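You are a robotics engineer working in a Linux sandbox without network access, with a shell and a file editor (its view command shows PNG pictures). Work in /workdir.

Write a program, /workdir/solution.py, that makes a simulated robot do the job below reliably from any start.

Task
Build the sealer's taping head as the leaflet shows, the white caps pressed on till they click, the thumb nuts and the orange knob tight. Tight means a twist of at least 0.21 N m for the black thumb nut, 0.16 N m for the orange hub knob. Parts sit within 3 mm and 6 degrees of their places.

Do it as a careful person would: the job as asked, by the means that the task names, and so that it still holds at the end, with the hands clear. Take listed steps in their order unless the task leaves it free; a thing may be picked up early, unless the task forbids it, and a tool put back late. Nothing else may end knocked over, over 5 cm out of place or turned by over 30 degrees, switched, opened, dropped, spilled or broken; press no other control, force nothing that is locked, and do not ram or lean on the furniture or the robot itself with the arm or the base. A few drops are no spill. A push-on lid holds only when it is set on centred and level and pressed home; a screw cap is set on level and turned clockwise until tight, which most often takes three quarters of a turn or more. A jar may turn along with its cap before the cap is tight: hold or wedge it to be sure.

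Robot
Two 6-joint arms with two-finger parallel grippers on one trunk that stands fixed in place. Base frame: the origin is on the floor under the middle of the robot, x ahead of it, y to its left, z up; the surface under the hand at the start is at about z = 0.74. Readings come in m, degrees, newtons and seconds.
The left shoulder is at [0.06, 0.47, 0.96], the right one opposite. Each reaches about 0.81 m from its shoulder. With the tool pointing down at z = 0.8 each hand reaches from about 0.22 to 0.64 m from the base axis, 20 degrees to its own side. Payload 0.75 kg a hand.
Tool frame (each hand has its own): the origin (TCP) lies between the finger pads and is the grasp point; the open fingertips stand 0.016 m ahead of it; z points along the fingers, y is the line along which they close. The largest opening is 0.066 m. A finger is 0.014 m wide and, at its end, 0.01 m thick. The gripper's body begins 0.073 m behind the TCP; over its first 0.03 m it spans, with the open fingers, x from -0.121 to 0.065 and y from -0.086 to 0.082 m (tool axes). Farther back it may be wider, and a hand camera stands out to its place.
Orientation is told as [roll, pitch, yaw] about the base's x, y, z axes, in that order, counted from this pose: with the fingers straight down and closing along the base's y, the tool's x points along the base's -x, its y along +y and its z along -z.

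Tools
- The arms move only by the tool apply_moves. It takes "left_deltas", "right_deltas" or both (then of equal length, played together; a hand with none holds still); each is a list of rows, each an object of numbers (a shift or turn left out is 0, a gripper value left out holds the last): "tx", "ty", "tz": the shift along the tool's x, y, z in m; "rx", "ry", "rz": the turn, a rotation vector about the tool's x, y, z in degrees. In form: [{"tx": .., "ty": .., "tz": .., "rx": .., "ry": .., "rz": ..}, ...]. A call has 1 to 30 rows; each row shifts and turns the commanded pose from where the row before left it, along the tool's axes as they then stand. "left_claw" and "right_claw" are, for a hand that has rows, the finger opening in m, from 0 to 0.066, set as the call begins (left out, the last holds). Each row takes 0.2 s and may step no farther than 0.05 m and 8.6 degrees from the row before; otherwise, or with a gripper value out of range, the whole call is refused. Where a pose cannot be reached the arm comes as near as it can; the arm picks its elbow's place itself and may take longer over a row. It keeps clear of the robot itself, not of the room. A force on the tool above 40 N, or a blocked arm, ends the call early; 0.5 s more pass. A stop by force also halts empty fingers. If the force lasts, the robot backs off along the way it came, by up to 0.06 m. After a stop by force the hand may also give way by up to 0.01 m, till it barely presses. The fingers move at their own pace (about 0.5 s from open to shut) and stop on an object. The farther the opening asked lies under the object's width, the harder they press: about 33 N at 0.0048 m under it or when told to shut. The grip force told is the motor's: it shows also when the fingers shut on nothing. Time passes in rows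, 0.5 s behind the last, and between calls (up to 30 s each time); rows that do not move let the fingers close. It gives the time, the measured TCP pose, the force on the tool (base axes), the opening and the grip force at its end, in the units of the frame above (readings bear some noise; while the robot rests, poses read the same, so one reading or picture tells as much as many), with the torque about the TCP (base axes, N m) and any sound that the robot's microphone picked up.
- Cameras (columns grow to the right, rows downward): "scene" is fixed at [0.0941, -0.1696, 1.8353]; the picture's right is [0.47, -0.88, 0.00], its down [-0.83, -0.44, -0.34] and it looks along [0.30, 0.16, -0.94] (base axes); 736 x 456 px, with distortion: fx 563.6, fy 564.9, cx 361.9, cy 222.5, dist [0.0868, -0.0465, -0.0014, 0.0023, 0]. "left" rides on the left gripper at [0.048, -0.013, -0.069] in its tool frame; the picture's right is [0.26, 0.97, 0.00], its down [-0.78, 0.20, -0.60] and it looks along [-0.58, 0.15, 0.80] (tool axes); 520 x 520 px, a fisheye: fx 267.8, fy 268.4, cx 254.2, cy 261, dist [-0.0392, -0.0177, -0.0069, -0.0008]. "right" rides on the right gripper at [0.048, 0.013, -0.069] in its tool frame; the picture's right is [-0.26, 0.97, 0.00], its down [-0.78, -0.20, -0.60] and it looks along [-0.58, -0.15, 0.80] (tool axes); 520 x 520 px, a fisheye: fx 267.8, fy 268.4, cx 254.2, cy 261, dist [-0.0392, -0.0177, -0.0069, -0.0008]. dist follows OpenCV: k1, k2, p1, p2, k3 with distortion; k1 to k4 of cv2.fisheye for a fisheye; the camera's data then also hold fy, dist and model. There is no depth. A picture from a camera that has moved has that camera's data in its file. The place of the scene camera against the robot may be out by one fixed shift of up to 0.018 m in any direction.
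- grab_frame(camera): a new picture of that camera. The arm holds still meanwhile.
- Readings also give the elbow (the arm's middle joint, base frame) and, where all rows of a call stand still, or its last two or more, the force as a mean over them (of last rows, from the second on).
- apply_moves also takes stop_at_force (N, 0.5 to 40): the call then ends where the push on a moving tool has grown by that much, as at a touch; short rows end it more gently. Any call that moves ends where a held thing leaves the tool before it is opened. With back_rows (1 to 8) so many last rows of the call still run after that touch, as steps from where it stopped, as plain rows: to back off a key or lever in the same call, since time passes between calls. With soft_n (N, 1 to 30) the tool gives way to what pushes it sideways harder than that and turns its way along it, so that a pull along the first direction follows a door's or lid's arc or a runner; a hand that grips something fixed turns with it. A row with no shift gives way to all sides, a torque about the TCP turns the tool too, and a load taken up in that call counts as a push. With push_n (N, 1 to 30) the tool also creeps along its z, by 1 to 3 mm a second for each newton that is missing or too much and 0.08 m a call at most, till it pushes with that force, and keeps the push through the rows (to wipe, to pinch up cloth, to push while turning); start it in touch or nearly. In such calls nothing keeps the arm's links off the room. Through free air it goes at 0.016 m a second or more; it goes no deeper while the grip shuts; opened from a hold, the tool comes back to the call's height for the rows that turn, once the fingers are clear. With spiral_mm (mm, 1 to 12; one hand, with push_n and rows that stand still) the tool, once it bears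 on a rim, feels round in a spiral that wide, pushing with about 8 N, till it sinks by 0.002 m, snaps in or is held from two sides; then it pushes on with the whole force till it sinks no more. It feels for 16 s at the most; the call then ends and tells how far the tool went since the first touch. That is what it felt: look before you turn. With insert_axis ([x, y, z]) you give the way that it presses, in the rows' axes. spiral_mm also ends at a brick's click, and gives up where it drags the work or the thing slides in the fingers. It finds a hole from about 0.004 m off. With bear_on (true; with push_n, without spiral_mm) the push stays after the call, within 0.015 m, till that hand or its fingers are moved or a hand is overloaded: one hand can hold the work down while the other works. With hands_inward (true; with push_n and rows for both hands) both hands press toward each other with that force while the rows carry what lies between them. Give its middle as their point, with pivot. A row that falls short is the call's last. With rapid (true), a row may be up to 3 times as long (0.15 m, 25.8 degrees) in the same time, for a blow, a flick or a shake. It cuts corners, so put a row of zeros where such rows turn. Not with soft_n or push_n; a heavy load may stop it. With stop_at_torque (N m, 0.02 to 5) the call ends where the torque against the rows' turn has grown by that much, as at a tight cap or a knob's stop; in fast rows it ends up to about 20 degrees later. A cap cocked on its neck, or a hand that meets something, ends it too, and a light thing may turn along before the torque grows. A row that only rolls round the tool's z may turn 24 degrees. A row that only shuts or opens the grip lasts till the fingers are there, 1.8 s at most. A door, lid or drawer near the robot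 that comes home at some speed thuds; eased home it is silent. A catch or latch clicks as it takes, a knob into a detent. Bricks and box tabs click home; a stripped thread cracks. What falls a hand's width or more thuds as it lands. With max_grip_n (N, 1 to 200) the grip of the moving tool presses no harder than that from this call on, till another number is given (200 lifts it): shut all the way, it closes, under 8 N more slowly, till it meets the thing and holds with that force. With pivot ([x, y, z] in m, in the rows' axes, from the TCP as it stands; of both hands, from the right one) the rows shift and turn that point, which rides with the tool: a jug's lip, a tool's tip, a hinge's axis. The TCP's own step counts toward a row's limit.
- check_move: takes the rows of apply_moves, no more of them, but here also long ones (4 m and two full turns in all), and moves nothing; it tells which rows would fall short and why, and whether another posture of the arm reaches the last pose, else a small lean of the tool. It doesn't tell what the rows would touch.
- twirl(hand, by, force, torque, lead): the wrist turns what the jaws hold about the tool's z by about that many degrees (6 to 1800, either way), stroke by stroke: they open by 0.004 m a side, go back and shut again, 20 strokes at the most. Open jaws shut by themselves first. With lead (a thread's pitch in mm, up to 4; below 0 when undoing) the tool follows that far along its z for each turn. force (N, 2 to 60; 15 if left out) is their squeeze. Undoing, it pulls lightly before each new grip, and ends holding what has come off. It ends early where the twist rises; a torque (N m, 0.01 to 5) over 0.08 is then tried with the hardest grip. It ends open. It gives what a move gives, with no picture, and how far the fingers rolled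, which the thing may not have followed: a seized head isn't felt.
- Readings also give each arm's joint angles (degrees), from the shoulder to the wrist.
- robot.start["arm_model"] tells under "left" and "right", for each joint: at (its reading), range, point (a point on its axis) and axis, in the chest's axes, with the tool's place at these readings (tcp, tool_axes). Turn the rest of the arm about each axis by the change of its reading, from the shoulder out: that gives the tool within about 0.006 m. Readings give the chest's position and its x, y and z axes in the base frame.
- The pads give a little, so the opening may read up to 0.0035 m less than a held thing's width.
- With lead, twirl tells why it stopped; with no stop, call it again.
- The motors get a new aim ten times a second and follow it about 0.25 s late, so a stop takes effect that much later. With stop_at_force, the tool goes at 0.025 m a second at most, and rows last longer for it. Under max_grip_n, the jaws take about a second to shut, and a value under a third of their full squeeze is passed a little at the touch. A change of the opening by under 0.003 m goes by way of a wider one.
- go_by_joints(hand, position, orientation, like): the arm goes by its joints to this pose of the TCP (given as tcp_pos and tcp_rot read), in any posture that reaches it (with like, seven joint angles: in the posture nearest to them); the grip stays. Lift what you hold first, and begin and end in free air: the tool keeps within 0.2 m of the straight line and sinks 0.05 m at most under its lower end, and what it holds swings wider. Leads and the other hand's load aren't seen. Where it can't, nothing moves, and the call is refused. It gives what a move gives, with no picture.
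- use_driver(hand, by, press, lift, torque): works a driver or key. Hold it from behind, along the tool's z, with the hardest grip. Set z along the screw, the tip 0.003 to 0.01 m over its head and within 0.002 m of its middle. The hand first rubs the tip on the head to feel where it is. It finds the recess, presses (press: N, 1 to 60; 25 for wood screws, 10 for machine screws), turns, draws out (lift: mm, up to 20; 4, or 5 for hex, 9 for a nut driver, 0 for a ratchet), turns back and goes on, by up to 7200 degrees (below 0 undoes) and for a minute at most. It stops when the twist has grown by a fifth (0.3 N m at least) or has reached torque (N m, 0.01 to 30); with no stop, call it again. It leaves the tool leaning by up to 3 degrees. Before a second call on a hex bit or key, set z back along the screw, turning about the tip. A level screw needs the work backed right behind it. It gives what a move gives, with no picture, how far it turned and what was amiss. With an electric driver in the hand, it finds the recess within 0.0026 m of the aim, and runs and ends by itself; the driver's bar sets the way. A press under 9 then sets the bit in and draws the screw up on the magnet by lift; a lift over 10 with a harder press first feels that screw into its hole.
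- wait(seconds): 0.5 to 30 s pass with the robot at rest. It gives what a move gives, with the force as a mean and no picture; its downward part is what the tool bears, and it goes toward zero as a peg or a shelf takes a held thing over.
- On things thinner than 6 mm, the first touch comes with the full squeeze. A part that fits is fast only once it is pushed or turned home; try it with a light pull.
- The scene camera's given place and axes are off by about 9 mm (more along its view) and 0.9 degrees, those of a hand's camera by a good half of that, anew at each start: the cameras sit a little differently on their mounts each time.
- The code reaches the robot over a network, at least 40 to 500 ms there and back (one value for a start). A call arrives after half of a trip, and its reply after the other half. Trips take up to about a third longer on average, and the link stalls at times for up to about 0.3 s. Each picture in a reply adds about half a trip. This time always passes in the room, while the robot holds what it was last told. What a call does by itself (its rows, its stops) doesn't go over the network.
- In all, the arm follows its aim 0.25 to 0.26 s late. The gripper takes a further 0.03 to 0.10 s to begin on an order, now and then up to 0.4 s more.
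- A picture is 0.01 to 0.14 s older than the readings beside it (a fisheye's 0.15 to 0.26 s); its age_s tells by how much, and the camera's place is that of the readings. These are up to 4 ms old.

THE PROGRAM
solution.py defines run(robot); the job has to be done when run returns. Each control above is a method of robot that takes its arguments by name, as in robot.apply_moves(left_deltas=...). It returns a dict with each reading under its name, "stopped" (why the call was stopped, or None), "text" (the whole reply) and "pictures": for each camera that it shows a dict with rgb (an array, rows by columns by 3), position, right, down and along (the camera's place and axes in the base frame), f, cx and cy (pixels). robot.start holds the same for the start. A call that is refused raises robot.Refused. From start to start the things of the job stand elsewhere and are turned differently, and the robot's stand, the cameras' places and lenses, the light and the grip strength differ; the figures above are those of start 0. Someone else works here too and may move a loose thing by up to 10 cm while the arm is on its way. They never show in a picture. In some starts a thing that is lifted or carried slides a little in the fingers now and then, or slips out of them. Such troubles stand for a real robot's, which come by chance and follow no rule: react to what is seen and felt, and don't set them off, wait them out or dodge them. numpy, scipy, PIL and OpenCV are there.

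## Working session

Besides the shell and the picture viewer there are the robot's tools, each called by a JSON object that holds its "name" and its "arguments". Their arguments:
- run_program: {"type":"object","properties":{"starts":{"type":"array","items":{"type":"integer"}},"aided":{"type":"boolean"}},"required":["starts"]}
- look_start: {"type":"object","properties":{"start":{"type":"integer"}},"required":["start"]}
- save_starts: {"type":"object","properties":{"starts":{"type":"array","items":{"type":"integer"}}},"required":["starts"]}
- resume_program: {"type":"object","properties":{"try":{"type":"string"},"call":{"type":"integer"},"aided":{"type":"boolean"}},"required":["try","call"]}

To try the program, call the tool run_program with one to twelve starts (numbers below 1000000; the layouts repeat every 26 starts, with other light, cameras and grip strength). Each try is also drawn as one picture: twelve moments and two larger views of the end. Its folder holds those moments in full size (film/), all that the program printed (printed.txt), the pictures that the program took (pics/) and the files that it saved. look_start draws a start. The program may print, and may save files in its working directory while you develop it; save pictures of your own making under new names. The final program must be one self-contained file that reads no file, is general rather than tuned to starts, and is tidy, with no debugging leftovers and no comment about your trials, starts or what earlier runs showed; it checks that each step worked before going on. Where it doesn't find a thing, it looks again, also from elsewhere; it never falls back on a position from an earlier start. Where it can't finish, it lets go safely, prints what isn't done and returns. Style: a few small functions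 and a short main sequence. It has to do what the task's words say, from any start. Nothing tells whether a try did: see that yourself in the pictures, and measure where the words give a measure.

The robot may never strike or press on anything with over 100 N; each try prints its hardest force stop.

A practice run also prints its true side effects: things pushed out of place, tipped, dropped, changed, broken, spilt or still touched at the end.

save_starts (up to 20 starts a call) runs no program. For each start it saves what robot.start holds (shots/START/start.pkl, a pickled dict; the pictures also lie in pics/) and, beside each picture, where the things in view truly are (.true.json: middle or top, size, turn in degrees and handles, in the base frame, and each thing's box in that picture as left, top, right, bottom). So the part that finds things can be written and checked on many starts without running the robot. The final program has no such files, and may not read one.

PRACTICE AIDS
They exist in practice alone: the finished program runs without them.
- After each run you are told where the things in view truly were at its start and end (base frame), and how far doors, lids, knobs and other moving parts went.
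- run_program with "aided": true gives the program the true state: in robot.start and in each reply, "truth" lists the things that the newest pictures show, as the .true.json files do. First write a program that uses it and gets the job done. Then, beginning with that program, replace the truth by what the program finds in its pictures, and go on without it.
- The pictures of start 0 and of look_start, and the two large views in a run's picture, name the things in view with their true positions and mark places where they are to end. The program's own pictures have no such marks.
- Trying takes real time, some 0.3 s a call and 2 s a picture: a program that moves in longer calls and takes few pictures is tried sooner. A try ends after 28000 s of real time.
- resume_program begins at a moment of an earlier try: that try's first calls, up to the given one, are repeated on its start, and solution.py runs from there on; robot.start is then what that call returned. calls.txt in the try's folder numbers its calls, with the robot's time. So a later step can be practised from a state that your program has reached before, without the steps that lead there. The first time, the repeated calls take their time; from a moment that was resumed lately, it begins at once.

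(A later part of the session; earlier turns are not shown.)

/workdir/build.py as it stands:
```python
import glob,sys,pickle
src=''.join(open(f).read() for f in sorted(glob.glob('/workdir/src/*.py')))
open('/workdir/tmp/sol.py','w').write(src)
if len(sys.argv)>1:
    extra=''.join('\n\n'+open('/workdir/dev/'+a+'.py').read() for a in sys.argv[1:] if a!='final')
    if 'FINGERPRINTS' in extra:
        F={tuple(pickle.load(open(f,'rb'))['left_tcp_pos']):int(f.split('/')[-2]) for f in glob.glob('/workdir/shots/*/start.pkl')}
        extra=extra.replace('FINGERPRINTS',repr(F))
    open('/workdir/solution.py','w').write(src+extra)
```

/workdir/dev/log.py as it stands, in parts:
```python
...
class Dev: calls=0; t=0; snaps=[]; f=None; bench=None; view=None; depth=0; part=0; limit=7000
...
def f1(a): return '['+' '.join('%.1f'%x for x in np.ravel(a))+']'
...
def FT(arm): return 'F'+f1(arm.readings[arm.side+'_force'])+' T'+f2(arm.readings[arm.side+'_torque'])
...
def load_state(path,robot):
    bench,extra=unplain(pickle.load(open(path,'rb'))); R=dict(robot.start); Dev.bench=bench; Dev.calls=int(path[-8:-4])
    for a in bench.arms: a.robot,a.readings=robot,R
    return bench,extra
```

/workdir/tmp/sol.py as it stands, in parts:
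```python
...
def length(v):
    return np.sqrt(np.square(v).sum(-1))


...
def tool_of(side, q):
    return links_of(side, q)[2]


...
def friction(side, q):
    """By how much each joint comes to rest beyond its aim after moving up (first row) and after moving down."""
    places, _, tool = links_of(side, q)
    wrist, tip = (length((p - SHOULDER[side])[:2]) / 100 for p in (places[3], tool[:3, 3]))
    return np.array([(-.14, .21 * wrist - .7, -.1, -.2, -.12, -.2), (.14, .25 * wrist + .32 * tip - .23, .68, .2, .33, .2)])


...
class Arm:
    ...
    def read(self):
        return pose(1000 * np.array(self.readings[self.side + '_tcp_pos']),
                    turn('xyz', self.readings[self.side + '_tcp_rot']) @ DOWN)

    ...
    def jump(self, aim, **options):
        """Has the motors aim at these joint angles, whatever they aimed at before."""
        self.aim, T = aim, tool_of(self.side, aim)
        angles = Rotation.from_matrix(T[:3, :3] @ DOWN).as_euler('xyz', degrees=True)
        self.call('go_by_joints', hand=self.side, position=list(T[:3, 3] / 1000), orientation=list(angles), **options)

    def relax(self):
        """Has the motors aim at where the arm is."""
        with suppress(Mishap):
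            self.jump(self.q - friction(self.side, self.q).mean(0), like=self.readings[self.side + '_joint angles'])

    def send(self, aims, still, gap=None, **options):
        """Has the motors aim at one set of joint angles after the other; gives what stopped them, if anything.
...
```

```bash
cd /workdir; ls dev; sed -n 744,751p runs/019_start93/calls.txt | cut -c1-200; cat > dev/exp1.py <<'E'
def run(robot):
    bench,_=load_state('/workdir/runs/019_start93/state0712.pkl',robot); arm=bench.arms[1]; arm.held=None
    q0=arm.q; P=builtins.print
    def show(tag,stop): P(tag,'lag',f1((arm.q-Dev.sent[-1])[1:3]),'dq',f1((arm.q-q0)[[1,2,4]]),'z %.0f'%arm.read[2,3],FT(arm),'gap %.1f'%arm.gap,(stop or '')[:70])
    def go(tag,aims,still=2,stride=41):
        stop=None; path=[arm.aim]
        for a in aims:
            n=int(length((tool_of('right',a)-tool_of('right',path[-1]))[:3,3])/stride)+1; path+=list(np.linspace(path[-1],a,n+1)[1:])
        stop=arm.send(path[1:],still); show(tag,stop); return stop
    d=lambda s,e=0:q0+np.array((0,s,e,0,-s-e+0.,0))*(1,1,1,1,0,1)
    def back():
        arm.relax(); go(' back',[d(-2.5,-1),d(-1,-.3)],3,12)
    P(q0,friction('right',q0)); arm.relax()
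    for e in (-1.5,0):
        for s in range(2,11):
            if go('step %d %.1f'%(s,e),[d(-s,e)]): break
        back()
    for stride in (41,20,7):
        for e in (-1.5,-.7,0):
            go('shoulder stride %d e %.1f'%(stride,e),[d(-1,e),d(-13,e)],3,stride); back()
    try: arm.jump(d(-13,-1)); show('jump',arm.readings['stopped'])
    except Mishap as m: P(m)
E
python3 build.py log exp1
```

```text
exp2.py
log.py
play1.py
probe1.py
survey1.py
try1.py
try2.py
try3.py
try4.py
744 1600.7 s grab_frame
745 1602.5 s apply_moves
746 1604.2 s apply_moves
747 1605.9 s apply_moves
748 1607.2 s apply_moves
749 1610.4 s apply_moves
750 1611.3 s go_by_joints
751 1614.6 s apply_moves
```

{"name": "resume_program", "arguments": {"try": "019_start93", "call": 748}}

```text
start 93: the program ran to its end; ended at 1695 s after 58 calls; force stops 16, the hardest at 40 N; side effects: th cover is still touched; picture: runs/020_start93/film.png
truly, at the start (base frame, m): black swing arm middle [0.379, -0.104, 0.773], turned -101.0 degrees; red rubber roller middle [0.639, -0.693, 0.765], turned 102.0 degrees; blue swing arm middle [0.46, 0.032, 0.773], turned -5.0 degrees; black rubber roller middle [0.632, -0.52, 0.775], turned 113.0 degrees; link bar middle [0.651, 0.115, 0.76], turned 1.0 degrees; white guide roller middle [0.442, -0.713, 0.767], turned 33.0 degrees; knurled brass roller middle [0.804, -0.465, 0.767], turned -63.0 degrees; white guide roller middle [0.513, -0.676, 0.767], turned -96.0 degrees; spacer tube middle [0.405, -0.342, 0.77], turned 173.0 degrees; spacer tube middle [0.597, -0.152, 0.77], turned 77.0 degrees; spacer tube middle [0.662, -0.436, 0.78], turned -10.0 degrees; yellow cover plate middle [0.65, 0.21, 0.773], turned 1.0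 degrees; tape hub middle [0.608, -0.32, 0.773], turned 39.0 degrees; small tape roll middle [0.628, -0.06, 0.764], turned -97.0 degrees; axle cap middle [0.376, -0.294, 0.747], turned 109.0 degrees; axle cap middle [0.351, -0.528, 0.747], turned -16.0 degrees
truly, at the end (base frame, m): black swing arm middle [0.443, -0.115, 0.789], turned -148.0 degrees; red rubber roller middle [0.393, -0.146, 0.787], turned 29.0 degrees; blue swing arm middle [0.429, -0.279, 0.789], turned 149.0 degrees; black rubber roller middle [0.392, -0.257, 0.786], turned 32.0 degrees; link bar middle [0.463, -0.183, 0.775], turned 74.0 degrees; white guide roller middle [0.513, -0.258, 0.783], turned 138.0 degrees; knurled brass roller middle [0.508, -0.2, 0.783], turned 26.0 degrees; white guide roller middle [0.518, -0.141, 0.783], turned 158.0 degrees; spacer tube middle [0.518, -0.334, 0.786], turned 144.0 degrees; spacer tube middle [0.518, -0.066, 0.786], turned 107.0 degrees; spacer tube middle [0.441, -0.188, 0.786], turned -12.0 degrees; yellow cover plate middle [0.38, 0.134, 0.757], turned -148.0 degrees; tape hub middle [0.608, -0.32, 0.773], turned 39.0 degrees; small tape roll middle [0.628, -0.06, 0.764], turned -97.0 degrees; axle cap middle [0.394, -0.146, 0.822], turned 103.0 degrees; axle cap middle [0.399, -0.245, 0.818], turned 48.0 degrees
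 in row 6 (right hand): the force on the tool passed its limit 
 back lag [0.8 0.7] dq [-0.2 0.4 -0.0] z 765 F[-7.4 -13.5 1.9] T[0.10 -0.34 -0.12] gap 23.2 
shoulder stride 41 e -0.7 lag [12.8 0.8] dq [-0.2 0.1 0.6] z 765 F[2.7 6.5 -1.9] T[-0.28 -0.04 -0.06] gap 23.2 stopped in row 5 (right hand): the force on the tool passed its limit 
 back lag [1.0 0.3] dq [-0.0 -0.0 0.2] z 765 F[0.2 -0.7 1.2] T[-0.10 0.12 -0.04] gap 23.2 
shoulder stride 41 e 0.0 lag [12.6 0.7] dq [-0.4 0.7 -0.1] z 765 F[1.1 2.0 -3.1] T[0.29 -0.06 -0.01] gap 23.2 stopped in row 5 (right hand): the force on the tool passed its limit 
 back lag [0.9 0.3] dq [-0.1 0.0 0.4] z 765 F[-8.6 -13.4 2.6] T[0.13 -0.22 -0.01] gap 23.2 
shoulder stride 20 e -1.5 lag [13.0 0.6] dq [0.0 -0.9 0.9] z 769 F[3.9 7.3 -2.9] T[-0.28 0.10 0.01] gap 23.2 stopped in row 8 (right hand): the force on the tool passed its limit 
 back lag [1.0 0.3] dq [0.0 -0.0 0.0] z 765 F[3.4 5.7 3.0] T[-0.22 0.28 0.03] gap 23.2 
shoulder stride 20 e -0.7 lag [13.0 0.5] dq [-0.0 -0.2 0.7] z 765 F[-5.2 -11.0 -1.8] T[0.33 -0.04 -0.05] gap 23.2 stopped in row 8 (right hand): the force on the tool passed its limit 
 back lag [0.9 0.4] dq [-0.1 0.1 -0.0] z 765 F[-5.2 -9.1 2.1] T[0.27 -0.07 -0.01] gap 23.2 
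shoulder stride 20 e 0.0 lag [12.5 1.0] dq [-0.5 1.0 -0.1] z 765 F[-5.2 -7.6 -1.3] T[0.31 -0.09 0.01] gap 23.2 stopped in row 6 (right hand): the force on the tool passed its limit 
 back lag [0.8 0.6] dq [-0.2 0.3 0.1] z 765 F[-5.8 -10.0 2.7] T[0.03 -0.27 -0.10] gap 23.2 
shoulder stride 7 e -1.5 lag [12.9 0.8] dq [-0.1 -0.7 0.4] z 770 F[-0.9 -3.0 -3.7] T[0.16 -0.10 0.01] gap 23.2 stopped in row 13 (right hand): the force on the tool passed its limit
 back lag [0.9 0.5] dq [-0.1 0.2 -0.0] z 765 F[2.9 3.9 1.7] T[-0.15 0.28 0.11] gap 23.2 
shoulder stride 7 e -0.7 lag [12.8 0.8] dq [-0.2 0.1 0.4] z 765 F[-1.5 -1.4 -3.4] T[-0.03 -0.15 0.02] gap 23.2 stopped in row 12 (right hand): the force on the tool passed its limit
 back lag [0.9 0.5] dq [-0.1 0.2 -0.1] z 765 F[-0.1 -2.8 2.5] T[0.16 0.10 0.00] gap 23.2 
shoulder stride 7 e 0.0 lag [12.7 -0.0] dq [-0.3 -0.0 1.2] z 766 F[-8.1 -15.6 -2.9] T[0.26 -0.14 -0.05] gap 23.2 stopped in row 17 (right hand): the force on the tool passed its limit
 back lag [0.8 0.7] dq [-0.2 0.4 -0.0] z 765 F[-6.6 -12.6 0.6] T[0.23 0.02 0.01] gap 23.2 
jump lag [0.7 0.6] dq [-0.3 0.3 0.5] z 765 F[-4.0 -7.0 -2.1] T[0.16 -0.21 0.00] gap 23.2 stopped (right hand): the force on the tool passed its limit at 40 N (
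```

```bash
cd /workdir; head -22 runs/020_start93/printed.txt | cut -c1-200
```

```text
[61.2 63.6 46.4  1.1 39.2  1.2] [[-0.1  0.5 -0.1 -0.2 -0.1 -0.2]
 [ 0.1  3.4  0.7  0.2  0.3  0.2]]
step 2 -1.5 lag [1.9 0.9] dq [-0.1 -0.6 0.3] z 769 F[-7.2 -14.0 -2.9] T[0.22 -0.10 -0.02] gap 23.2 
step 3 -1.5 lag [2.9 0.7] dq [-0.1 -0.8 0.5] z 771 F[-1.5 -2.2 -6.6] T[0.04 -0.12 0.00] gap 23.2 
step 4 -1.5 lag [3.9 0.6] dq [-0.1 -0.9 0.3] z 772 F[9.3 16.5 -9.9] T[-0.21 0.13 0.03] gap 23.2 
step 5 -1.5 lag [4.8 0.7] dq [-0.2 -0.8 0.3] z 772 F[3.0 6.1 -12.4] T[0.13 -0.18 0.02] gap 23.2 
step 6 -1.5 lag [5.8 0.6] dq [-0.2 -0.9 0.6] z 773 F[9.8 17.9 -14.7] T[-0.21 0.14 -0.02] gap 23.2 
step 7 -1.5 lag [6.7 0.5] dq [-0.3 -1.0 0.6] z 774 F[12.4 24.5 -19.1] T[-0.19 -0.01 0.02] gap 23.2 
step 8 -1.5 lag [7.7 0.6] dq [-0.3 -0.9 0.7] z 774 F[-0.9 -1.9 -3.6] T[0.15 -0.11 -0.04] gap 23.2 stopped in row 3 (right hand): the force on the tool passed its limit 
 back lag [1.0 0.2] dq [0.0 -0.1 0.2] z 765 F[-3.8 -8.4 0.9] T[0.17 -0.06 -0.04] gap 23.2 
step 2 0.0 lag [2.0 0.1] dq [-0.0 0.1 -0.0] z 765 F[10.6 18.5 -0.7] T[-0.15 0.27 0.06] gap 23.2 
step 3 0.0 lag [2.9 0.1] dq [-0.1 0.1 0.1] z 765 F[6.4 12.4 -6.2] T[0.31 -0.04 -0.03] gap 23.2 
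step 4 0.0 lag [3.7 0.5] dq [-0.3 0.5 0.2] z 765 F[11.0 20.3 -8.1] T[-0.20 0.15 0.04] gap 23.2 
step 5 0.0 lag [4.6 0.6] dq [-0.4 0.6 0.3] z 765 F[15.0 27.0 -13.3] T[-0.23 0.12 -0.01] gap 23.2 
step 6 0.0 lag [5.5 0.6] dq [-0.5 0.6 0.4] z 766 F[3.9 8.2 -14.1] T[0.15 -0.19 -0.01] gap 23.2 
step 7 0.0 lag [6.5 0.4] dq [-0.5 0.4 0.7] z 768 F[15.3 26.5 -17.8] T[-0.20 0.14 -0.05] gap 23.2 
step 8 0.0 lag [7.5 0.3] dq [-0.5 0.3 0.9] z 768 F[-2.2 -2.3 -2.2] T[-0.11 -0.03 0.02] gap 23.2 stopped in row 3 (right hand): the force on the tool passed its limit 
 back lag [0.7 0.8] dq [-0.3 0.5 -0.1] z 765 F[-2.5 -6.0 2.1] T[-0.12 0.25 0.04] gap 23.2 
shoulder stride 41 e -1.5 lag [12.8 1.0] dq [-0.2 -0.5 0.6] z 770 F[-0.6 0.5 -3.4] T[0.17 -0.10 -0.04] gap 23.2 stopped in row 6 (right hand): the force on the tool passed its limit 
 back lag [0.8 0.7] dq [-0.2 0.4 -0.0] z 765 F[-7.4 -13.5 1.9] T[0.10 -0.34 -0.12] gap 23.2 
shoulder stride 41 e -0.7 lag [12.8 0.8] dq [-0.2 0.1 0.6] z 765 F[2.7 6.5 -1.9] T[-0.28 -0.04 -0.06] gap 23.2 stopped in row 5 (right hand): the force on the tool passed its limit 
 back lag [1.0 0.3] dq [-0.0 -0.0 0.2] z 765 F[0.2 -0.7 1.2] T[-0.10 0.12 -0.04] gap 23.2 
```

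```bash
cd /workdir; ls; wc -l src/*.py; cat src/h_arm.py
```

```text
build.py
dev
ex1.py
ex2.py
ex3.py
ex4.py
lg.sh
lib0.py
ov.sh
pics
runs
shots
so.sh
solution.py
src
start0
tmp
   193 src/a_base.py
    60 src/b_parts.py
   226 src/c_view.py
    60 src/d_hand.py
   103 src/e_kinematics.py
   222 src/f_find.py
   350 src/g_plan.py
   256 src/h_arm.py
   206 src/i_bench.py
   272 src/j_skills.py
   137 src/k_main.py
  2085 total


# ---------------------------------------------------------------- moving an arm

def friction(side, q):
    """By how much each joint comes to rest beyond its aim after moving up (first row) and after moving down."""
    places, _, tool = links_of(side, q)
    wrist, tip = (length((p - SHOULDER[side])[:2]) / 100 for p in (places[3], tool[:3, 3]))
    return np.array([(-.14, .21 * wrist - .7, -.1, -.2, -.12, -.2), (.14, .25 * wrist + .32 * tip - .23, .68, .2, .33, .2)])


def stretch(side, T):
    """From the shoulder to the wrist."""
    return put(T, (0, 0, -HAND)) - SHOULDER[side]


def within_reach(side, T, reach=595):
    """The pose, drawn level toward the shoulder if the arm would stretch beyond the reach for it."""
    wrist = stretch(side, T)
    excess = length(wrist[:2]) - np.sqrt(reach ** 2 - wrist[2] ** 2)
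    return pose((*-max(excess, 0) * unit(wrist[:2]), 0)) @ T


def between(a, b, step):
    """Poses on the straight way from a to b, at most step mm or step / 5 degrees apart."""
    shift, twist = (b - a)[:3, 3], spin_of(b[:3, :3] @ a[:3, :3].T)
    parts = np.linspace(0, 1, int(max(length(shift), 5 * length(twist)) / step) + 2)[1:, None]
    return poses(a[:3, 3] + parts * shift, spin(parts * twist) @ a[:3, :3])


class Arm:
    """An arm with its hand and camera. It is told true poses and makes up for its errors and its joints' friction."""
    LEAST_STEP = np.array((.03, .12, .05, .05, .05, .05))

    def __init__(self, robot, side, readings):
        self.robot, self.side, self.readings, self.clicks = robot, side, readings, 0
        view = View(robot.start['pictures'][side])
        self.gain, self.told_mount = view.gain, inv(self.read) @ view.T
        self.model, self.fix = Model(side, true_mount(view, self.told_mount, self.gap)), np.eye(4)
        self.held, self.grip, self.source, self.bad_poses = None, None, None, []
        self.aim, self.bias, self.landing, self.stop = self.q, np.zeros((2, 6)), None, None
        self.home = pose((300, 560 * np.sign(SHOULDER[side][1]), 1020), DOWN)

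    @property
    def read(self):
        return pose(1000 * np.array(self.readings[self.side + '_tcp_pos']),
                    turn('xyz', self.readings[self.side + '_tcp_rot']) @ DOWN)

    @property
    def gap(self):
        return 1000 * self.readings[self.side + '_finger_gap']

    @property
    def upthrust(self):
        return self.readings[self.side + '_force'][2]

    @property
    def twist(self):
        return self.readings[self.side + '_torque'][2]

    @property
    def q(self):
        return joints_of(self.side, self.read)

    @property
    def tool(self):
        return self.fix @ self.model.tool(self.q)

    def joints(self, T):
        return self.model.joints(inv(self.fix) @ T)

    def grips(self, kind):
        return -6.5 < self.gap - HOLDS[kind].width < 4.5

    def call(self, name, **arguments):
        try:
            self.readings.update(getattr(self.robot, name)(**arguments))
        except self.robot.Refused as refusal:
            raise Mishap(f'the robot refused a move: {refusal}') from refusal
        self.clicks += any(line.startswith('heard') and 'snap' in line for line in self.readings['text'].splitlines())

    def look(self):
        self.call('grab_frame', camera=self.side)
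        view = View(self.readings['pictures'][self.side], self.gain)
        self.gain, view.q = view.gain, joints_of(self.side, view.T @ inv(self.told_mount))
        view.T = self.fix @ self.model.tool(view.q) @ self.model.mount
        blank_hand(view, view.T @ inv(self.model.mount), self.gap)
        return view

    def check_grip(self, view):
        """Measures how the held thing sits between the fingers; tells whether it is seen there."""
        thing, tool = self.held, view.T @ inv(self.model.mount)
        thing.T, pads = tool @ self.grip, tool @ pose((PAD_X, 0, 8))
        slips = [pose((x, 0, z), turn('y', angle)) for x, z in ((0, 0), (3, 0), (-3, 0), (0, -4), (0, 4), (0, 9))
                 for angle in (0, 6, -6, 14, -14)]
        blank_hand(view, tool, self.gap, only_front=True)
        thing.support = search_fit([thing], [view], [], (1.5, .5, 1.5, 1, 3, 2), pads, slips[1:], doubt=.8)
        blank_hand(view, tool, self.gap)
        if thing.support > .17:
            self.grip = inv(tool) @ thing.T
        return thing.support > .12

    def jump(self, aim, **options):
        """Has the motors aim at these joint angles, whatever they aimed at before."""
        self.aim, T = aim, tool_of(self.side, aim)
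        angles = Rotation.from_matrix(T[:3, :3] @ DOWN).as_euler('xyz', degrees=True)
        self.call('go_by_joints', hand=self.side, position=list(T[:3, 3] / 1000), orientation=list(angles), **options)

    def relax(self):
        """Has the motors aim at where the arm is."""
        with suppress(Mishap):
            self.jump(self.q - friction(self.side, self.q).mean(0), like=self.readings[self.side + '_joint angles'])

    def send(self, aims, still, gap=None, **options):
        """Has the motors aim at one set of joint angles after the other; gives what stopped them, if anything.

        An arm that carries something goes slowly when it leans far out."""
        rows, claw = [], {} if gap is None else {self.side + '_claw': float(np.clip(gap, 0, 66)) / 1000}
        for aim in aims:
            stride = np.interp(aim[1], (45, 58), (41, 7)) if self.held else 41
            last, path = tool_of(self.side, self.aim), between(*tool_of(self.side, np.array((self.aim, aim))), stride)
            for T in path:
                step, last, self.aim = inv(last) @ T, T, aim
                rows.append(dict(zip(('tx', 'ty', 'tz', 'rx', 'ry', 'rz'), (*step[:3, 3] / 1000, *spin_of(step[:3, :3])))))
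        rows += [{}] * still
        for first in range(0, len(rows), 30):
            try:
                self.call('apply_moves', **{self.side + '_deltas': rows[first:first + 30]}, **claw, **options)
                stop = self.readings['stopped'] or ('a place is out of reach' if 'out of reach' in self.readings['text'] else None)
            except Mishap as refusal:
                stop = str(refusal)
            if stop or 'push_n' in options:
                self.relax()
            if self.held and gap is None and not self.grips(self.held.kind):
                raise Mishap(f'the {self.held.kind} slipped out of the fingers')
            if stop:
                return stop
        return None

    def follow(self, path, free=True, still=3, **options):
        """Goes through the poses. In free air it learns from where it ends; in touch it tells whether it got there."""
        last, aims, way = self.q, [self.aim], np.full(6, -1)
        postures = self.joints(np.array(path))
        if postures[:, 2].min() < min(26, last[2] - 1) or abs(postures[:, 5]).max() > 176:
            raise Mishap('a place is out of reach')
        for q in postures:
            moves = abs(q - last) > self.LEAST_STEP
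            lag, way = np.where(q > last, *friction(self.side, q) + self.bias), np.where(moves, q < last, way)
            if moves[1] and (last - lag - aims[-1])[1] * np.sign(q - last)[1] > 1:
                aims.append(np.where(np.arange(6) == 1, last - lag, aims[-1]))
            aims.append(np.where(moves, q - lag, aims[-1]))
            last = np.where(moves, q, last)
        stop = self.stop = self.send(aims[1:], still, **options)
        self.landing = way, self.q - last
        if free and not stop and still and abs(self.upthrust) > 16:
            stop = 'the hand is held up'
            self.relax()
        if free and stop:
            raise Mishap(stop)
        if free and still:
            self.learn()
        return not stop

    def learn(self):
        """Takes how the last move landed to heart, unless the hand bears on something."""
        way, miss = self.landing
        if -11 < self.upthrust < 7.5:
            self.bias += .6 * (way == np.arange(2)[:, None]) * np.clip(miss, -1, 1)
            self.aim, self.bias = self.aim + self.bias.mean(0), self.bias - self.bias.mean(0)

    def slide(self, T, step=12, **options):
        return self.follow(between(self.tool, T, step), **options)

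    def rise(self, height):
        self.slide(within_reach(self.side, raised(self.tool, height)))

    def descend(self, T):
        """Comes down to a pose in short, slow moves; tells whether the way was free."""
        for stage in between(self.tool, T, 14):
            if not self.slide(stage, 5, free=False, still=2) or (self.tool - stage)[2, 3] > (3 if self.upthrust > 7.5 else 7):
                return False
            self.learn()
        return True

    def settle(self, T, tolerance, points=((0, 0, 0),), tries=3):
        """Corrects the pose till the points, which ride with the tool, are within the tolerance; the height may be a little off."""
        for _ in range(tries):
            goal = raised(T, np.clip((self.tool - T)[2, 3], -2, 2.5))
            miss, twist = put(self.tool, points) - put(goal, points), spin_of(self.tool[:3, :3] @ T[:3, :3].T)
            if length(miss).max() < tolerance and length(twist) < .5 + tolerance / 2:
                break
            self.slide(pose((0, 0, (goal - T)[2, 3] * (abs(miss[:, 2]).max() < tolerance))) @ T)

    def push(self, force):
        """Bears straight down, in steps and without wandering sideways, till the force is reached or something clicks."""
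        start, T, clicks = self.tool, self.tool, self.clicks
        for _ in range(12):
            if self.clicks > clicks or self.upthrust > force or (start - self.tool)[2, 3] > 13:
                break
            T = pose((*.7 * (start - self.tool)[:2, 3], -np.clip((force - self.upthrust) / 2.5, 2, 4.5))) @ T
            if not self.follow([T], free=False, still=1):
                break

    def is_held_down(self):
        """Pulls up lightly; tells whether something holds the hand."""
        start = self.tool
        for height in range(4, 21, 4):
            self.follow([raised(start, height)], free=False, still=2)
            if self.upthrust < -12 or (self.tool - start)[2, 3] > 7:
                break
        return self.upthrust < -12

    def feel_for_post(self, width):
        """Feels round in a spiral till what is held sinks."""
        self.send([], 2, push_n=8, spiral_mm=width, insert_axis=[-float(v) for v in self.read[2, :3]])

    def outline(self, gap):
        """The points of the hand and of what it holds, in tool axes."""
        held = [put(self.grip, self.held.shape.skin[::7])] if self.held else []
        return np.vstack([BODY, finger_points(gap), finger_points(self.gap), *held])

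    def travel(self, T, terrain, gap=None):
        """Goes to a pose: straight up, over all that stands in the way, and straight down."""
        start, end = self.tool, within_reach(self.side, T)
        ends = self.joints(np.array((start, end)))
        path = self.fix @ self.model.tool(np.linspace(*ends, 60))
        height = (path[:, 2, 3] + terrain.lift(path, self.outline(gap or self.gap))).max()
        path[:, 2, 3] = np.maximum(path[:, 2, 3], height)
        corners = [start, *(within_reach(self.side, P, 580) for P in path), end]
        across, strides = [corners[1]], 0
        for a, b in zip(corners[1:-2], corners[2:-1]):
            strides += max(length((b - a)[:3, 3]) / 30, length(spin_of(b[:3, :3] @ a[:3, :3].T)) / 6)
            if strides > .8 or b is corners[-2]:
                across, strides = across + [b], 0
        up, down = ([within_reach(self.side, P, max(length(stretch(self.side, E)) + 2, 580))
                     for P in between(raised(E, top[2, 3] - E[2, 3]), E, 18)] for E, top in ((start, path[0]), (end, path[-1])))
        if gap is not None and len(up) > 1:
            self.follow([*up[-2::-1], across[0]], still=0)
            up = []
        self.follow([*up[-2::-1], across[0], *across, across[-1], *down], still=5, gap=gap)

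    def set_gap(self, gap, **options):
        self.send([], 2, gap, **options)

    def grasp(self, kind, force=200):
        """Shuts the fingers and makes sure that they hold a thing of this kind."""
        opening = self.gap
        self.set_gap(0, max_grip_n=force)
        if not self.grips(kind):
            self.set_gap(opening)
            raise Mishap(f'the fingers missed the {kind}')

    def let_go(self):
        self.held.T = self.tool @ self.grip
        self.set_gap(max(HOLDS[self.held.kind].width, self.gap) + 2 * SIDE_ROOM[0])
        self.held = None
```

```bash
cd /workdir; cat src/g_plan.py
```

```text
# ---------------------------------------------------------------- planning

def raised(T, height):
    return pose((0, 0, height)) @ T


def yaw_of(T):
    return np.degrees(np.arctan2(T[1, 0], T[0, 0]))


def box(x, y, z, step):
    """Points on the faces of a box with these ranges."""
    points = grid(*(np.linspace(a, b, int(np.ceil((b - a) / step)) + 1) for a, b in (x, y, z))).reshape(-1, 3)
    return points[((points == points.min(0)) | (points == points.max(0))).any(1)]


BODY = np.vstack([box((-30, 25), (-80, 80), (-110, -73), 13), box((-121, -30), (-26, 26), (-130, -85), 14),
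                  box((25, 65), (-24, 24), (-84, -64), 11), box((-33, 33), (-33, 33), (-230, -110), 22)])
FINGER_HULL = np.vstack([
    box((np.interp(z, (-54, -35, 0, 16), (-26, -19, -7, -6)), np.interp(z, (-54, -35, 0, 16), (28, 19, 12, 9))),
        (0, np.interp(z, (-54, -35, 0), (27, 23, 10))), (z, z), 5.1 if z > -20 else 9)
    for z in (16.3, 11, 5, -1, -8, -16, -25, -35, -48, -62)])


def finger_points(gap):
    return np.vstack(both_fingers(FINGER_HULL, gap))


class Terrain:
    """Height maps of the things on the table, widened by several margins."""
    CELL, LOW, SIZE = 2, (60, -900), (470, 900)

    def __init__(self, things):
        self.heights = self.drawn(things)
        self.for_fingers = self.widened(self.heights, (2, 1), (4, 2), (6, 2))
        self.for_body = self.widened(self.heights, (6, 3), (10, 7), (16, 15))

    def cells(self, points):
        row, column = (np.clip((points[..., k] - self.LOW[k]) / self.CELL, 0, self.SIZE[k] - 1).astype(np.int32) for k in (0, 1))
        return row * self.SIZE[1] + column

    def drawn(self, things):
        heights = np.full(self.SIZE, TABLE, np.float32)
        for thing in things:
            points = put(thing.T, thing.shape.skin).astype(np.float32)
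            np.maximum.at(heights.ravel(), self.cells(points), points[:, 2])
        return heights

    def widened(self, heights, *margins):
        discs = (cv2.getStructuringElement(cv2.MORPH_ELLIPSE, (2 * wide // self.CELL + 1,) * 2) for wide, _ in margins)
        return [cv2.dilate(heights, disc) + high for disc, (_, high) in zip(discs, margins)]

    def depths(self, tools, points, *maps):
        """For each stack of maps, each tool pose and each map, how deep the tool's points reach into it."""
        tools = tools.astype(np.float32)
        points = tools[:, :3, :3] @ points.T.astype(np.float32) + tools[:, :3, 3:]
        cells = self.cells(np.swapaxes(points, 1, 2))
        return [np.stack([(layer.take(cells) - points[:, 2]).max(1) for layer in stack], 1) for stack in maps]

    def squeeze(self, maps, itself, tools, points):
        """A cost for each tool pose: none if it keeps the widest margin, infinite if not even the narrowest."""
        depth = np.maximum(*self.depths(tools, points, maps, [itself]))
        return np.array((np.inf, 1, .3, 0))[(depth <= 0).sum(1)]

    def lift(self, tools, points):
        """How far each tool pose has to rise for its points to pass well over everything, wherever it may stand now."""
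        return self.depths(tools, points, [np.maximum(self.for_body[-1], TABLE + 72)])[0][:, 0]

    def height_under(self, points):
        """How far the points have to rise to be above everything."""
        return (self.heights.take(self.cells(points)) - points[:, 2]).max()


# How a kind is held: its width, the places (x, y, z) with how far ahead of the TCP each lies and a cost, the turns
# of the hand about the thing's axis, its greatest slant to that axis, and whether it may be put down at any yaw.
Hold = namedtuple('Hold', 'width places spins slant round')
ALL_ROUND, PAD_X, SIDE_ROOM = range(0, 360, 15), 2, np.array((3.5, 6, 9))


def cylinder_hold(width, top):
    return Hold(width, [(0, 0, top - down, ahead, cost) for down, ahead, cost in (
        (18, 0, 0), (10, 0, .15), (2, 0, .5), (14, 6, .3), (14, 10, .5), (14, 13, .8), (5, 11, 1.2))], ALL_ROUND, 80, True)


def head_hold(width, middle):
    return Hold(width, [(0, 0, middle + up, ahead, cost) for up, ahead, cost in (
        (0, 6, 0), (0, 9, .15), (0, 12, .5), (2, 12, .8), (-2, 12, .8), (2, 14, 1.3), (-2, 14, 1.3))], ALL_ROUND, 180, True)


ARM_HOLD = Hold(21.8, [(0, 0, 46, 0, 0), (0, 0, 38, 0, .3), (0, 0, 44, 9, .8)], ALL_ROUND, 90, False)
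HOLDS = {
    'black arm': ARM_HOLD, 'blue arm': ARM_HOLD,
    'link': Hold(17.8, [(x, 0, z, ahead, abs(x) / 60 + cost) for x in range(-50, 51, 10) for z, ahead, cost in (
        (4.4, 5, .25), (4.4, 9, .45), (4.4, 12, .6), (6, 12, 1), (7, 14, 2))], (0, 180), 50, False),
    'cover': Hold(21.8, [(10, 0, 24, 0, 0), (10, 0, 24, 4, .3)], ALL_ROUND, 50, False),
    'roll': Hold(24, [(0, side * 46, z, 0, cost) for side in (1, -1) for z, cost in ((38, 0), (43, .3), (47, .8))],
                 ALL_ROUND, 50, True),
    'hub': Hold(21.8, [(0, 0, 56, 8, 0), (0, 0, 56, 11, .3)], ALL_ROUND, 60, True),
    'red roller': cylinder_hold(48, 50), 'black roller': cylinder_hold(48, 50), 'brass roller': cylinder_hold(27.6, 53),
    'white roller': cylinder_hold(23.8, 54), 'tube': cylinder_hold(15.8, 60),
    'knob': head_hold(35.2, 13), 'nut': head_hold(27.2, 11), 'cap': head_hold(17.8, 6.5)}


def grasps_of(hold):
    """Tool poses in the thing's frame, and their costs, by way of holding and by spin.

    A small thing on its side may also be pinched askew, to get it out of a tight place."""
    spins, ways = poses((0, 0, 0), about(2, hold.spins)), []
    leans = [(slant, 0) for slant in range(-hold.slant, hold.slant + 1, 5)]
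    leans += [(slant, skew) for slant in (-100, -90, -80, 80, 90, 100) for skew in (20, -20) if hold.slant == 180]
    for *place, ahead, cost in hold.places:
        for slant, skew in leans:
            tool = pose((0, 0, 0), turn('y', -slant) @ DOWN @ turn('z', skew)) @ pose((-PAD_X, 0, -ahead))
            ways.append((spins @ pose(place) @ tool if hold.round else pose(place) @ spins @ tool,
                         np.full(len(spins), cost + abs(skew) / 4)))
    return tuple(map(np.array, zip(*ways)))


LIMITS = np.array([(-120, 120), (-90, 69), (34, 170), (-110, 110), (12, 120), (-168, 168)])
TRUNK_EDGE, TRUNK_PROBES = (170, 825), np.array([(0, 0, 0), (0, 25, -80), (0, -25, -80), (-65, 0, -100), (0, 0, -150)])


def strain(arm, tools):
    """A cost for each tool pose that grows near the joints' limits and the trunk, and is infinite beyond them."""
    q = arm.model.joints(tools)
    room = np.minimum(q - LIMITS[:, 0], LIMITS[:, 1] - q)
    cost = np.where(room.min(-1) < 0, np.inf, .7 * (ramp(room, 18, 0) ** 2).sum(-1))
    near = np.isfinite(cost) & (tools[:, 0, 3] < 400)
    read = tool_of(arm.side, q[near])
    points = TRUNK_PROBES @ np.swapaxes(read[:, :3, :3], 1, 2) + read[:, None, :3, 3]
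    gap = length(np.maximum(points[..., ::2] - TRUNK_EDGE, 0)).min(1)
    cost[near] += np.where(gap < 75, np.inf, ramp(gap, 95, 75))
    return cost


def grasp_costs(arms, terrain, thing, tools, lift, gaps, wanted=True):
    """For each arm and tool pose round the thing, the cost of coming down to it, and which of the gaps to open to."""
    tilt, skew = np.degrees(np.arccos(np.clip(-tools[..., 2, 2], -1, 1))), abs(tools[..., 2, 1])
    cost = np.where((tilt < 85) & (skew < .3) & wanted, (tilt / 45) ** 2 + 3 * skew, np.inf)
    cost, opening = np.broadcast_to(cost, (len(arms), *tilt.shape)).copy(), np.zeros(tilt.shape)
    for arm, costs in zip(arms, cost):
        for height, weight in ((0, 1), (lift, .25)):
            possible = np.isfinite(costs)
            costs[possible] += weight * strain(arm, raised(tools[possible], height))
        for bad in arm.bad_poses:
            alike = ramp((tools[..., :3, :3] * bad[:3, :3]).sum((-1, -2)), 2.4, 3)
            costs += 1.2 * alike * (length(tools[..., :2, 3] - bad[:2, 3]) < 30)
    itself, gaps = terrain.drawn([thing]), np.array(gaps, float)
    possible = np.isfinite(cost).any(0)
    cost[:, possible] += terrain.squeeze(terrain.for_body, itself + 3, tools[possible], BODY)
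    possible = np.isfinite(cost).any(0)
    fingers = [terrain.squeeze(terrain.for_fingers, itself, tools[possible], finger_points(gap)) for gap in gaps]
    fingers = np.maximum.accumulate(fingers) + (gaps[-1] - gaps[:, None]) / 18
    cost[:, possible] += fingers.min(0)
    opening[possible] = gaps[fingers.argmin(0)]
    return cost, opening


def resting(kind, spot, rot):
    """The pose, turned by rot, in which a thing touches the table at the spot."""
    shape = SHAPES[kind]
    return pose((*spot - (rot @ shape.centre)[:2], TABLE - (shape.rims[:, :3] @ rot[2]).min()), rot)


class Spots:
    """Finds places on the table where a thing has room and the arms get at it, apart from what is to be kept clear."""
    CELL = 2 * Terrain.CELL

    def __init__(self, terrain, on_table, thing, keep_clear=()):
        self.shape = thing.shape
        self.cells = grid(*(np.arange(0, n, 2) * Terrain.CELL + low for n, low in zip(Terrain.SIZE, Terrain.LOW)))
        index = np.clip((self.cells - Volume.LOW[:2]) / Volume.CELL, 0, np.array(on_table.shape) - 1).astype(int)
        on_table = on_table[index[..., 0], index[..., 1]] * (self.cells[..., 0] < Volume.HIGH[0])
        self.edge = self.CELL * cv2.distanceTransform(on_table, cv2.DIST_L2, 3)
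        self.room = np.minimum(Terrain.CELL * cv2.distanceTransform(np.uint8(terrain.heights < TABLE + 1), cv2.DIST_L2, 3)[::2, ::2], 50)
        for place in keep_clear:
            self.room = np.minimum(self.room, length(self.cells - np.float32(place[:2])) - 90)

    def least(self, values, footprint):
        """For each cell, the least of the values under the footprint."""
        footprint = np.rint(footprint / self.CELL).astype(int)
        reach = abs(footprint).max()
        kernel = np.zeros((2 * reach + 1,) * 2, np.uint8)
        kernel[tuple((footprint + reach).T)] = 1
        return cv2.erode(values, kernel).ravel()

    def __call__(self, rot):
        """Spots, well apart, for the thing at this turn: most of them near both arms, some near one."""
        footprint = ((self.shape.skin - self.shape.centre) @ rot.T)[:, :2]
        room = self.least(self.room, footprint) * (self.least(self.edge, footprint / 5) > 20)
        cells, spots = self.cells.reshape(-1, 2), []
        cells, room = cells[room > 7], room[room > 7]
        left, right = (length(cells - shoulder[:2]) for shoulder in SHOULDER.values())
        both = np.maximum(left, right)
        for far, weight, count in ((both, 5, 5), (both, 1, 6), (abs(left - 450), 5, 2), (abs(right - 450), 5, 2)):
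            worth = weight * room - far - 3 * np.maximum(290 - cells[:, 0], 0)
            for _ in range(count):
                apart = length(cells[:, None] - np.reshape(spots, (-1, 2))).min(1, initial=np.inf) > 25 + 8 * weight
                spots += [cells[apart][worth[apart].argmax()]] if apart.any() else []
        return spots


def equivalents(thing):
    """The poses that describe the thing as it lies; those of a round thing have their y axis level."""
    T, centre = thing.T, pose(thing.shape.centre)
    if HOLDS[thing.kind].round and abs(T[2, 2]) < .95 and thing.kind != 'knob':
        T = T @ pose(rot=turn('z', np.degrees(np.arctan2(T[2, 1], T[2, 0]))))
    flip = turn('z', 180) if thing.kind == 'link' else UPTURNED if STOCK[thing.kind][1] is CYLINDER else None
    return [T] if flip is None else [T, T @ centre @ pose(rot=flip) @ inv(centre)]


YAWS = [turn('z', yaw) for yaw in range(0, 360, 30)]


def stopovers(thing):
    """Ways to put a thing down and take it anew; later lists lead to earlier ones.

    Each is its turn at rest, with the turns and heights at which it may be let go for that and their costs."""
    hold, upness = HOLDS[thing.kind], thing.T[2, 2]
    stops = [[(yaw, [(yaw, 0, 0)]) for yaw in YAWS[:1 if hold.round else None]]]
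    if 60 < hold.slant < 180 and abs(upness) < .9:
        lying = LYING if hold.round else levelled(thing.T)
        stops.append([(yaw @ lying, [(yaw @ lying, 0, 0)]) for yaw in YAWS])
    if hold.slant == 180 and upness < .9:
        stops.append([(UPRIGHT, [(yaw @ turn('y', 20), 2, 1) for yaw in YAWS])])
        stops.append([(yaw @ LYING, [(yaw @ turn('y', angle), drop, cost) for angle, drop, cost in (
            (90, 0, 0), (100, 1, .3), (107, 3, 1.3))]) for yaw in YAWS])
        stops += [[(UPTURNED, [(UPTURNED, 0, 0)])]] * int(upness < -.7)
    return stops


# One pick and place, or with no opening a drag: the thing's pose before, the tool's pose in its frame, and its pose after.
Move = namedtuple('Move', 'cost arm thing source grasp opening target final')


class Planner:
    """Finds the cheapest ways to pick a thing up and put it elsewhere."""

    def __init__(self, arms, terrain, thing):
        self.arms, self.terrain, self.thing, self.hold = arms, terrain, thing, HOLDS[thing.kind]
        self.grasps, self.costs = grasps_of(self.hold)
        spins = np.array(self.hold.spins)
        self.costs += 3 * (spins % 60 != 30) * (thing.kind == 'knob') + 1.5 * np.cos(np.radians(spins)) ** 2 * ('arm' in thing.kind)
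        self.sources = [(T, *self.taking(T)) for T in equivalents(thing)]
        self.effort = min(source[1].min() for source in self.sources)
        possible = np.isfinite([source[1] for source in self.sources]).any(0)
        self.at_hand = possible.any(2, keepdims=True) if self.hold.round else possible

    def costs_at(self, T, lift, side_room, wanted):
        gaps = self.hold.width + 2 * side_room
        return grasp_costs(self.arms, self.terrain, Thing(self.thing.kind, T), T @ self.grasps, lift, gaps, wanted)

    def taking(self, T, wanted=True):
        cost, opening = self.costs_at(T, 30, SIDE_ROOM, wanted)
        return cost + self.costs, opening

    def leaving(self, T, lift, extra, wanted=True, spins=1):
        """The cost of letting go at the pose for each grasp; for a round thing that of the best spin, and that spin.

        The hand is to have room for so many spins in a row, clockwise."""
        cost = self.costs_at(T, lift, SIDE_ROOM[:1], wanted)[0] + extra
        cost = np.mean([np.roll(cost, k, -1) for k in range(spins)], 0)
        return (cost.min(2, keepdims=True), cost.argmin(2)) if self.hold.round else (cost, None)

    def cheapest(self, ends):
        moves = [Move(np.inf, None, self.thing, *[None] * 5)]
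        for source, cost, opening in self.sources:
            for target, final, onward, spins in ends:
                arm, way, k = index = np.unravel_index(np.argmin(cost + onward), cost.shape)
                yaw = 0 if spins is None else self.hold.spins[spins[arm, way]] - self.hold.spins[k]
                moves.append(Move((cost + onward)[index], self.arms[arm], self.thing, source, self.grasps[way, k],
                                  opening[way, k], target @ pose(rot=turn('z', yaw)), final))
        return min(moves, key=lambda move: move.cost)

    def onto(self, goal, entry, spots):
        """The first move on the way to the goal, by way of the spots where need be.

        Entry is how far the thing slides down a post there; it may be let go a little before it is down."""
        spins = 4 if self.thing.kind in SCREWS else 1
        ends = [(raised(goal, drop), True, *self.leaving(raised(goal, drop), entry + 25 - drop, drop / 12, spins=spins))
                for drop in (0, 12, 24) if drop <= max(entry - 15, 0)]
        levels = stopovers(self.thing)
        for stops in levels if np.isfinite(self.effort) else ():
            onward = np.min([end[2] for end in ends], 0)
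            if np.isinf(onward.min()) or self.cheapest(ends).cost < max(onward.min() + 2.5, 4):
                break
            for rest, ways in stops:
                for spot in spots(rest):
                    rest_cost = (self.taking(resting(self.thing.kind, spot, rest), np.isfinite(onward))[0] + onward).min() + 2
                    for rot, drop, cost in ways if np.isfinite(rest_cost) else ():
                        target = raised(resting(self.thing.kind, spot, rot), drop)
                        wanted = self.at_hand | (stops is not levels[-1])
                        ends.append((target, False, *self.leaving(target, 20, rest_cost + cost, wanted)))
        return self.cheapest(ends)

    def away(self, spots):
        """A move to one of the spots, upright if that is easy."""
        rests = [(UPRIGHT, 0)] * self.hold.round
        if not self.hold.round or self.thing.T[2, 2] < .95:
            rests += [(yaw @ levelled(self.thing.T), 1) for yaw in YAWS]
        targets = [(resting(self.thing.kind, spot, rot), cost + k / 10) for rot, cost in rests for k, spot in enumerate(spots(rot))]
        return self.cheapest([(T, False, *self.leaving(T, 20, cost, self.at_hand)) for T, cost in targets])

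    def drag(self):
        """A move of the shut fingertips, pressed on the thing's top, that takes it to where it can be grasped."""
        kind, T, moves = self.thing.kind, self.thing.T, [self.cheapest([])]
        skin = put(T, self.thing.shape.skin)
        tools = touching(skin[skin[:, 2] > skin[:, 2].max() - 1].mean(0) + (0, 0, 3), 60)
        for way in (distance * yaw[:, 0] for distance in (30, 45) for yaw in YAWS):
            shifts = [pose(part * way) for part in np.linspace(0, 1, 4)]
            bumps = [self.terrain.height_under(put(shift, skin)) for shift in shifts]
            if max(bumps[1:]) > 2:
                continue
            cost = Planner(self.arms, self.terrain, Thing(kind, shifts[-1] @ T)).effort + np.mean(
                [grasp_costs(self.arms, self.terrain, Thing(kind, shift @ T), shift @ tools, 30, [0])[0] for shift in shifts], 0)
            arm, k = np.unravel_index(cost.argmin(), cost.shape)
            moves.append(Move(cost.min(), self.arms[arm], self.thing, T, inv(T) @ tools[k], 0, shifts[-1] @ T, False))
        return min(moves, key=lambda move: move.cost)


def touching(place, slant):
    """Tool poses, up to this slant, in which the lowest edge of the shut fingertips is at the place."""
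    tools = grasps_of(Hold(0, [(0, 0, 0, 0, 0)], ALL_ROUND, slant, True))[0].reshape(-1, 4, 4)
    for tool in tools:
        tips = put(tool, finger_points(0))
        tool[:3, 3] += place - tips[tips[:, 2] < tips[:, 2].min() + 1].mean(0)
    return tools


def best_pose(arms, terrain, thing, tools, gap):
    """The arm, and the one of these tool poses, with which a thing is best gripped or touched where it is."""
    cost = grasp_costs(arms, terrain, thing, tools, 30, [gap])[0]
    if np.isinf(cost.min()):
        raise Mishap(f'the hands cannot get at the {thing.kind}')
    arm, *k = np.unravel_index(cost.argmin(), cost.shape)
    return arms[arm], tools[tuple(k)]


def best_stroke(arms, terrain, screw, hold, gap):
    """The arm and the tool poses, a spin apart, with which a screw is best turned clockwise in strokes."""
    grasps, extra = grasps_of(hold)
    cost = grasp_costs(arms, terrain, screw, raised(screw.T @ grasps, -1), 25, [gap])[0] + extra
    counts = np.arange(1, 15)[:, None, None, None]
    cost = np.cumsum([np.roll(cost, k, -1) for k in range(len(counts))], 0) / counts + 12 / np.maximum(counts - 1.5, .01)
    if np.isinf(cost[2:].min()):
        raise Unfinished(f'the hands cannot turn the {screw.kind}')
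    last, arm, way, k = np.unravel_index(cost.argmin(), cost.shape)
    return arms[arm], screw.T @ grasps[way, (k - np.arange(last + 1)) % len(hold.spins)]
```

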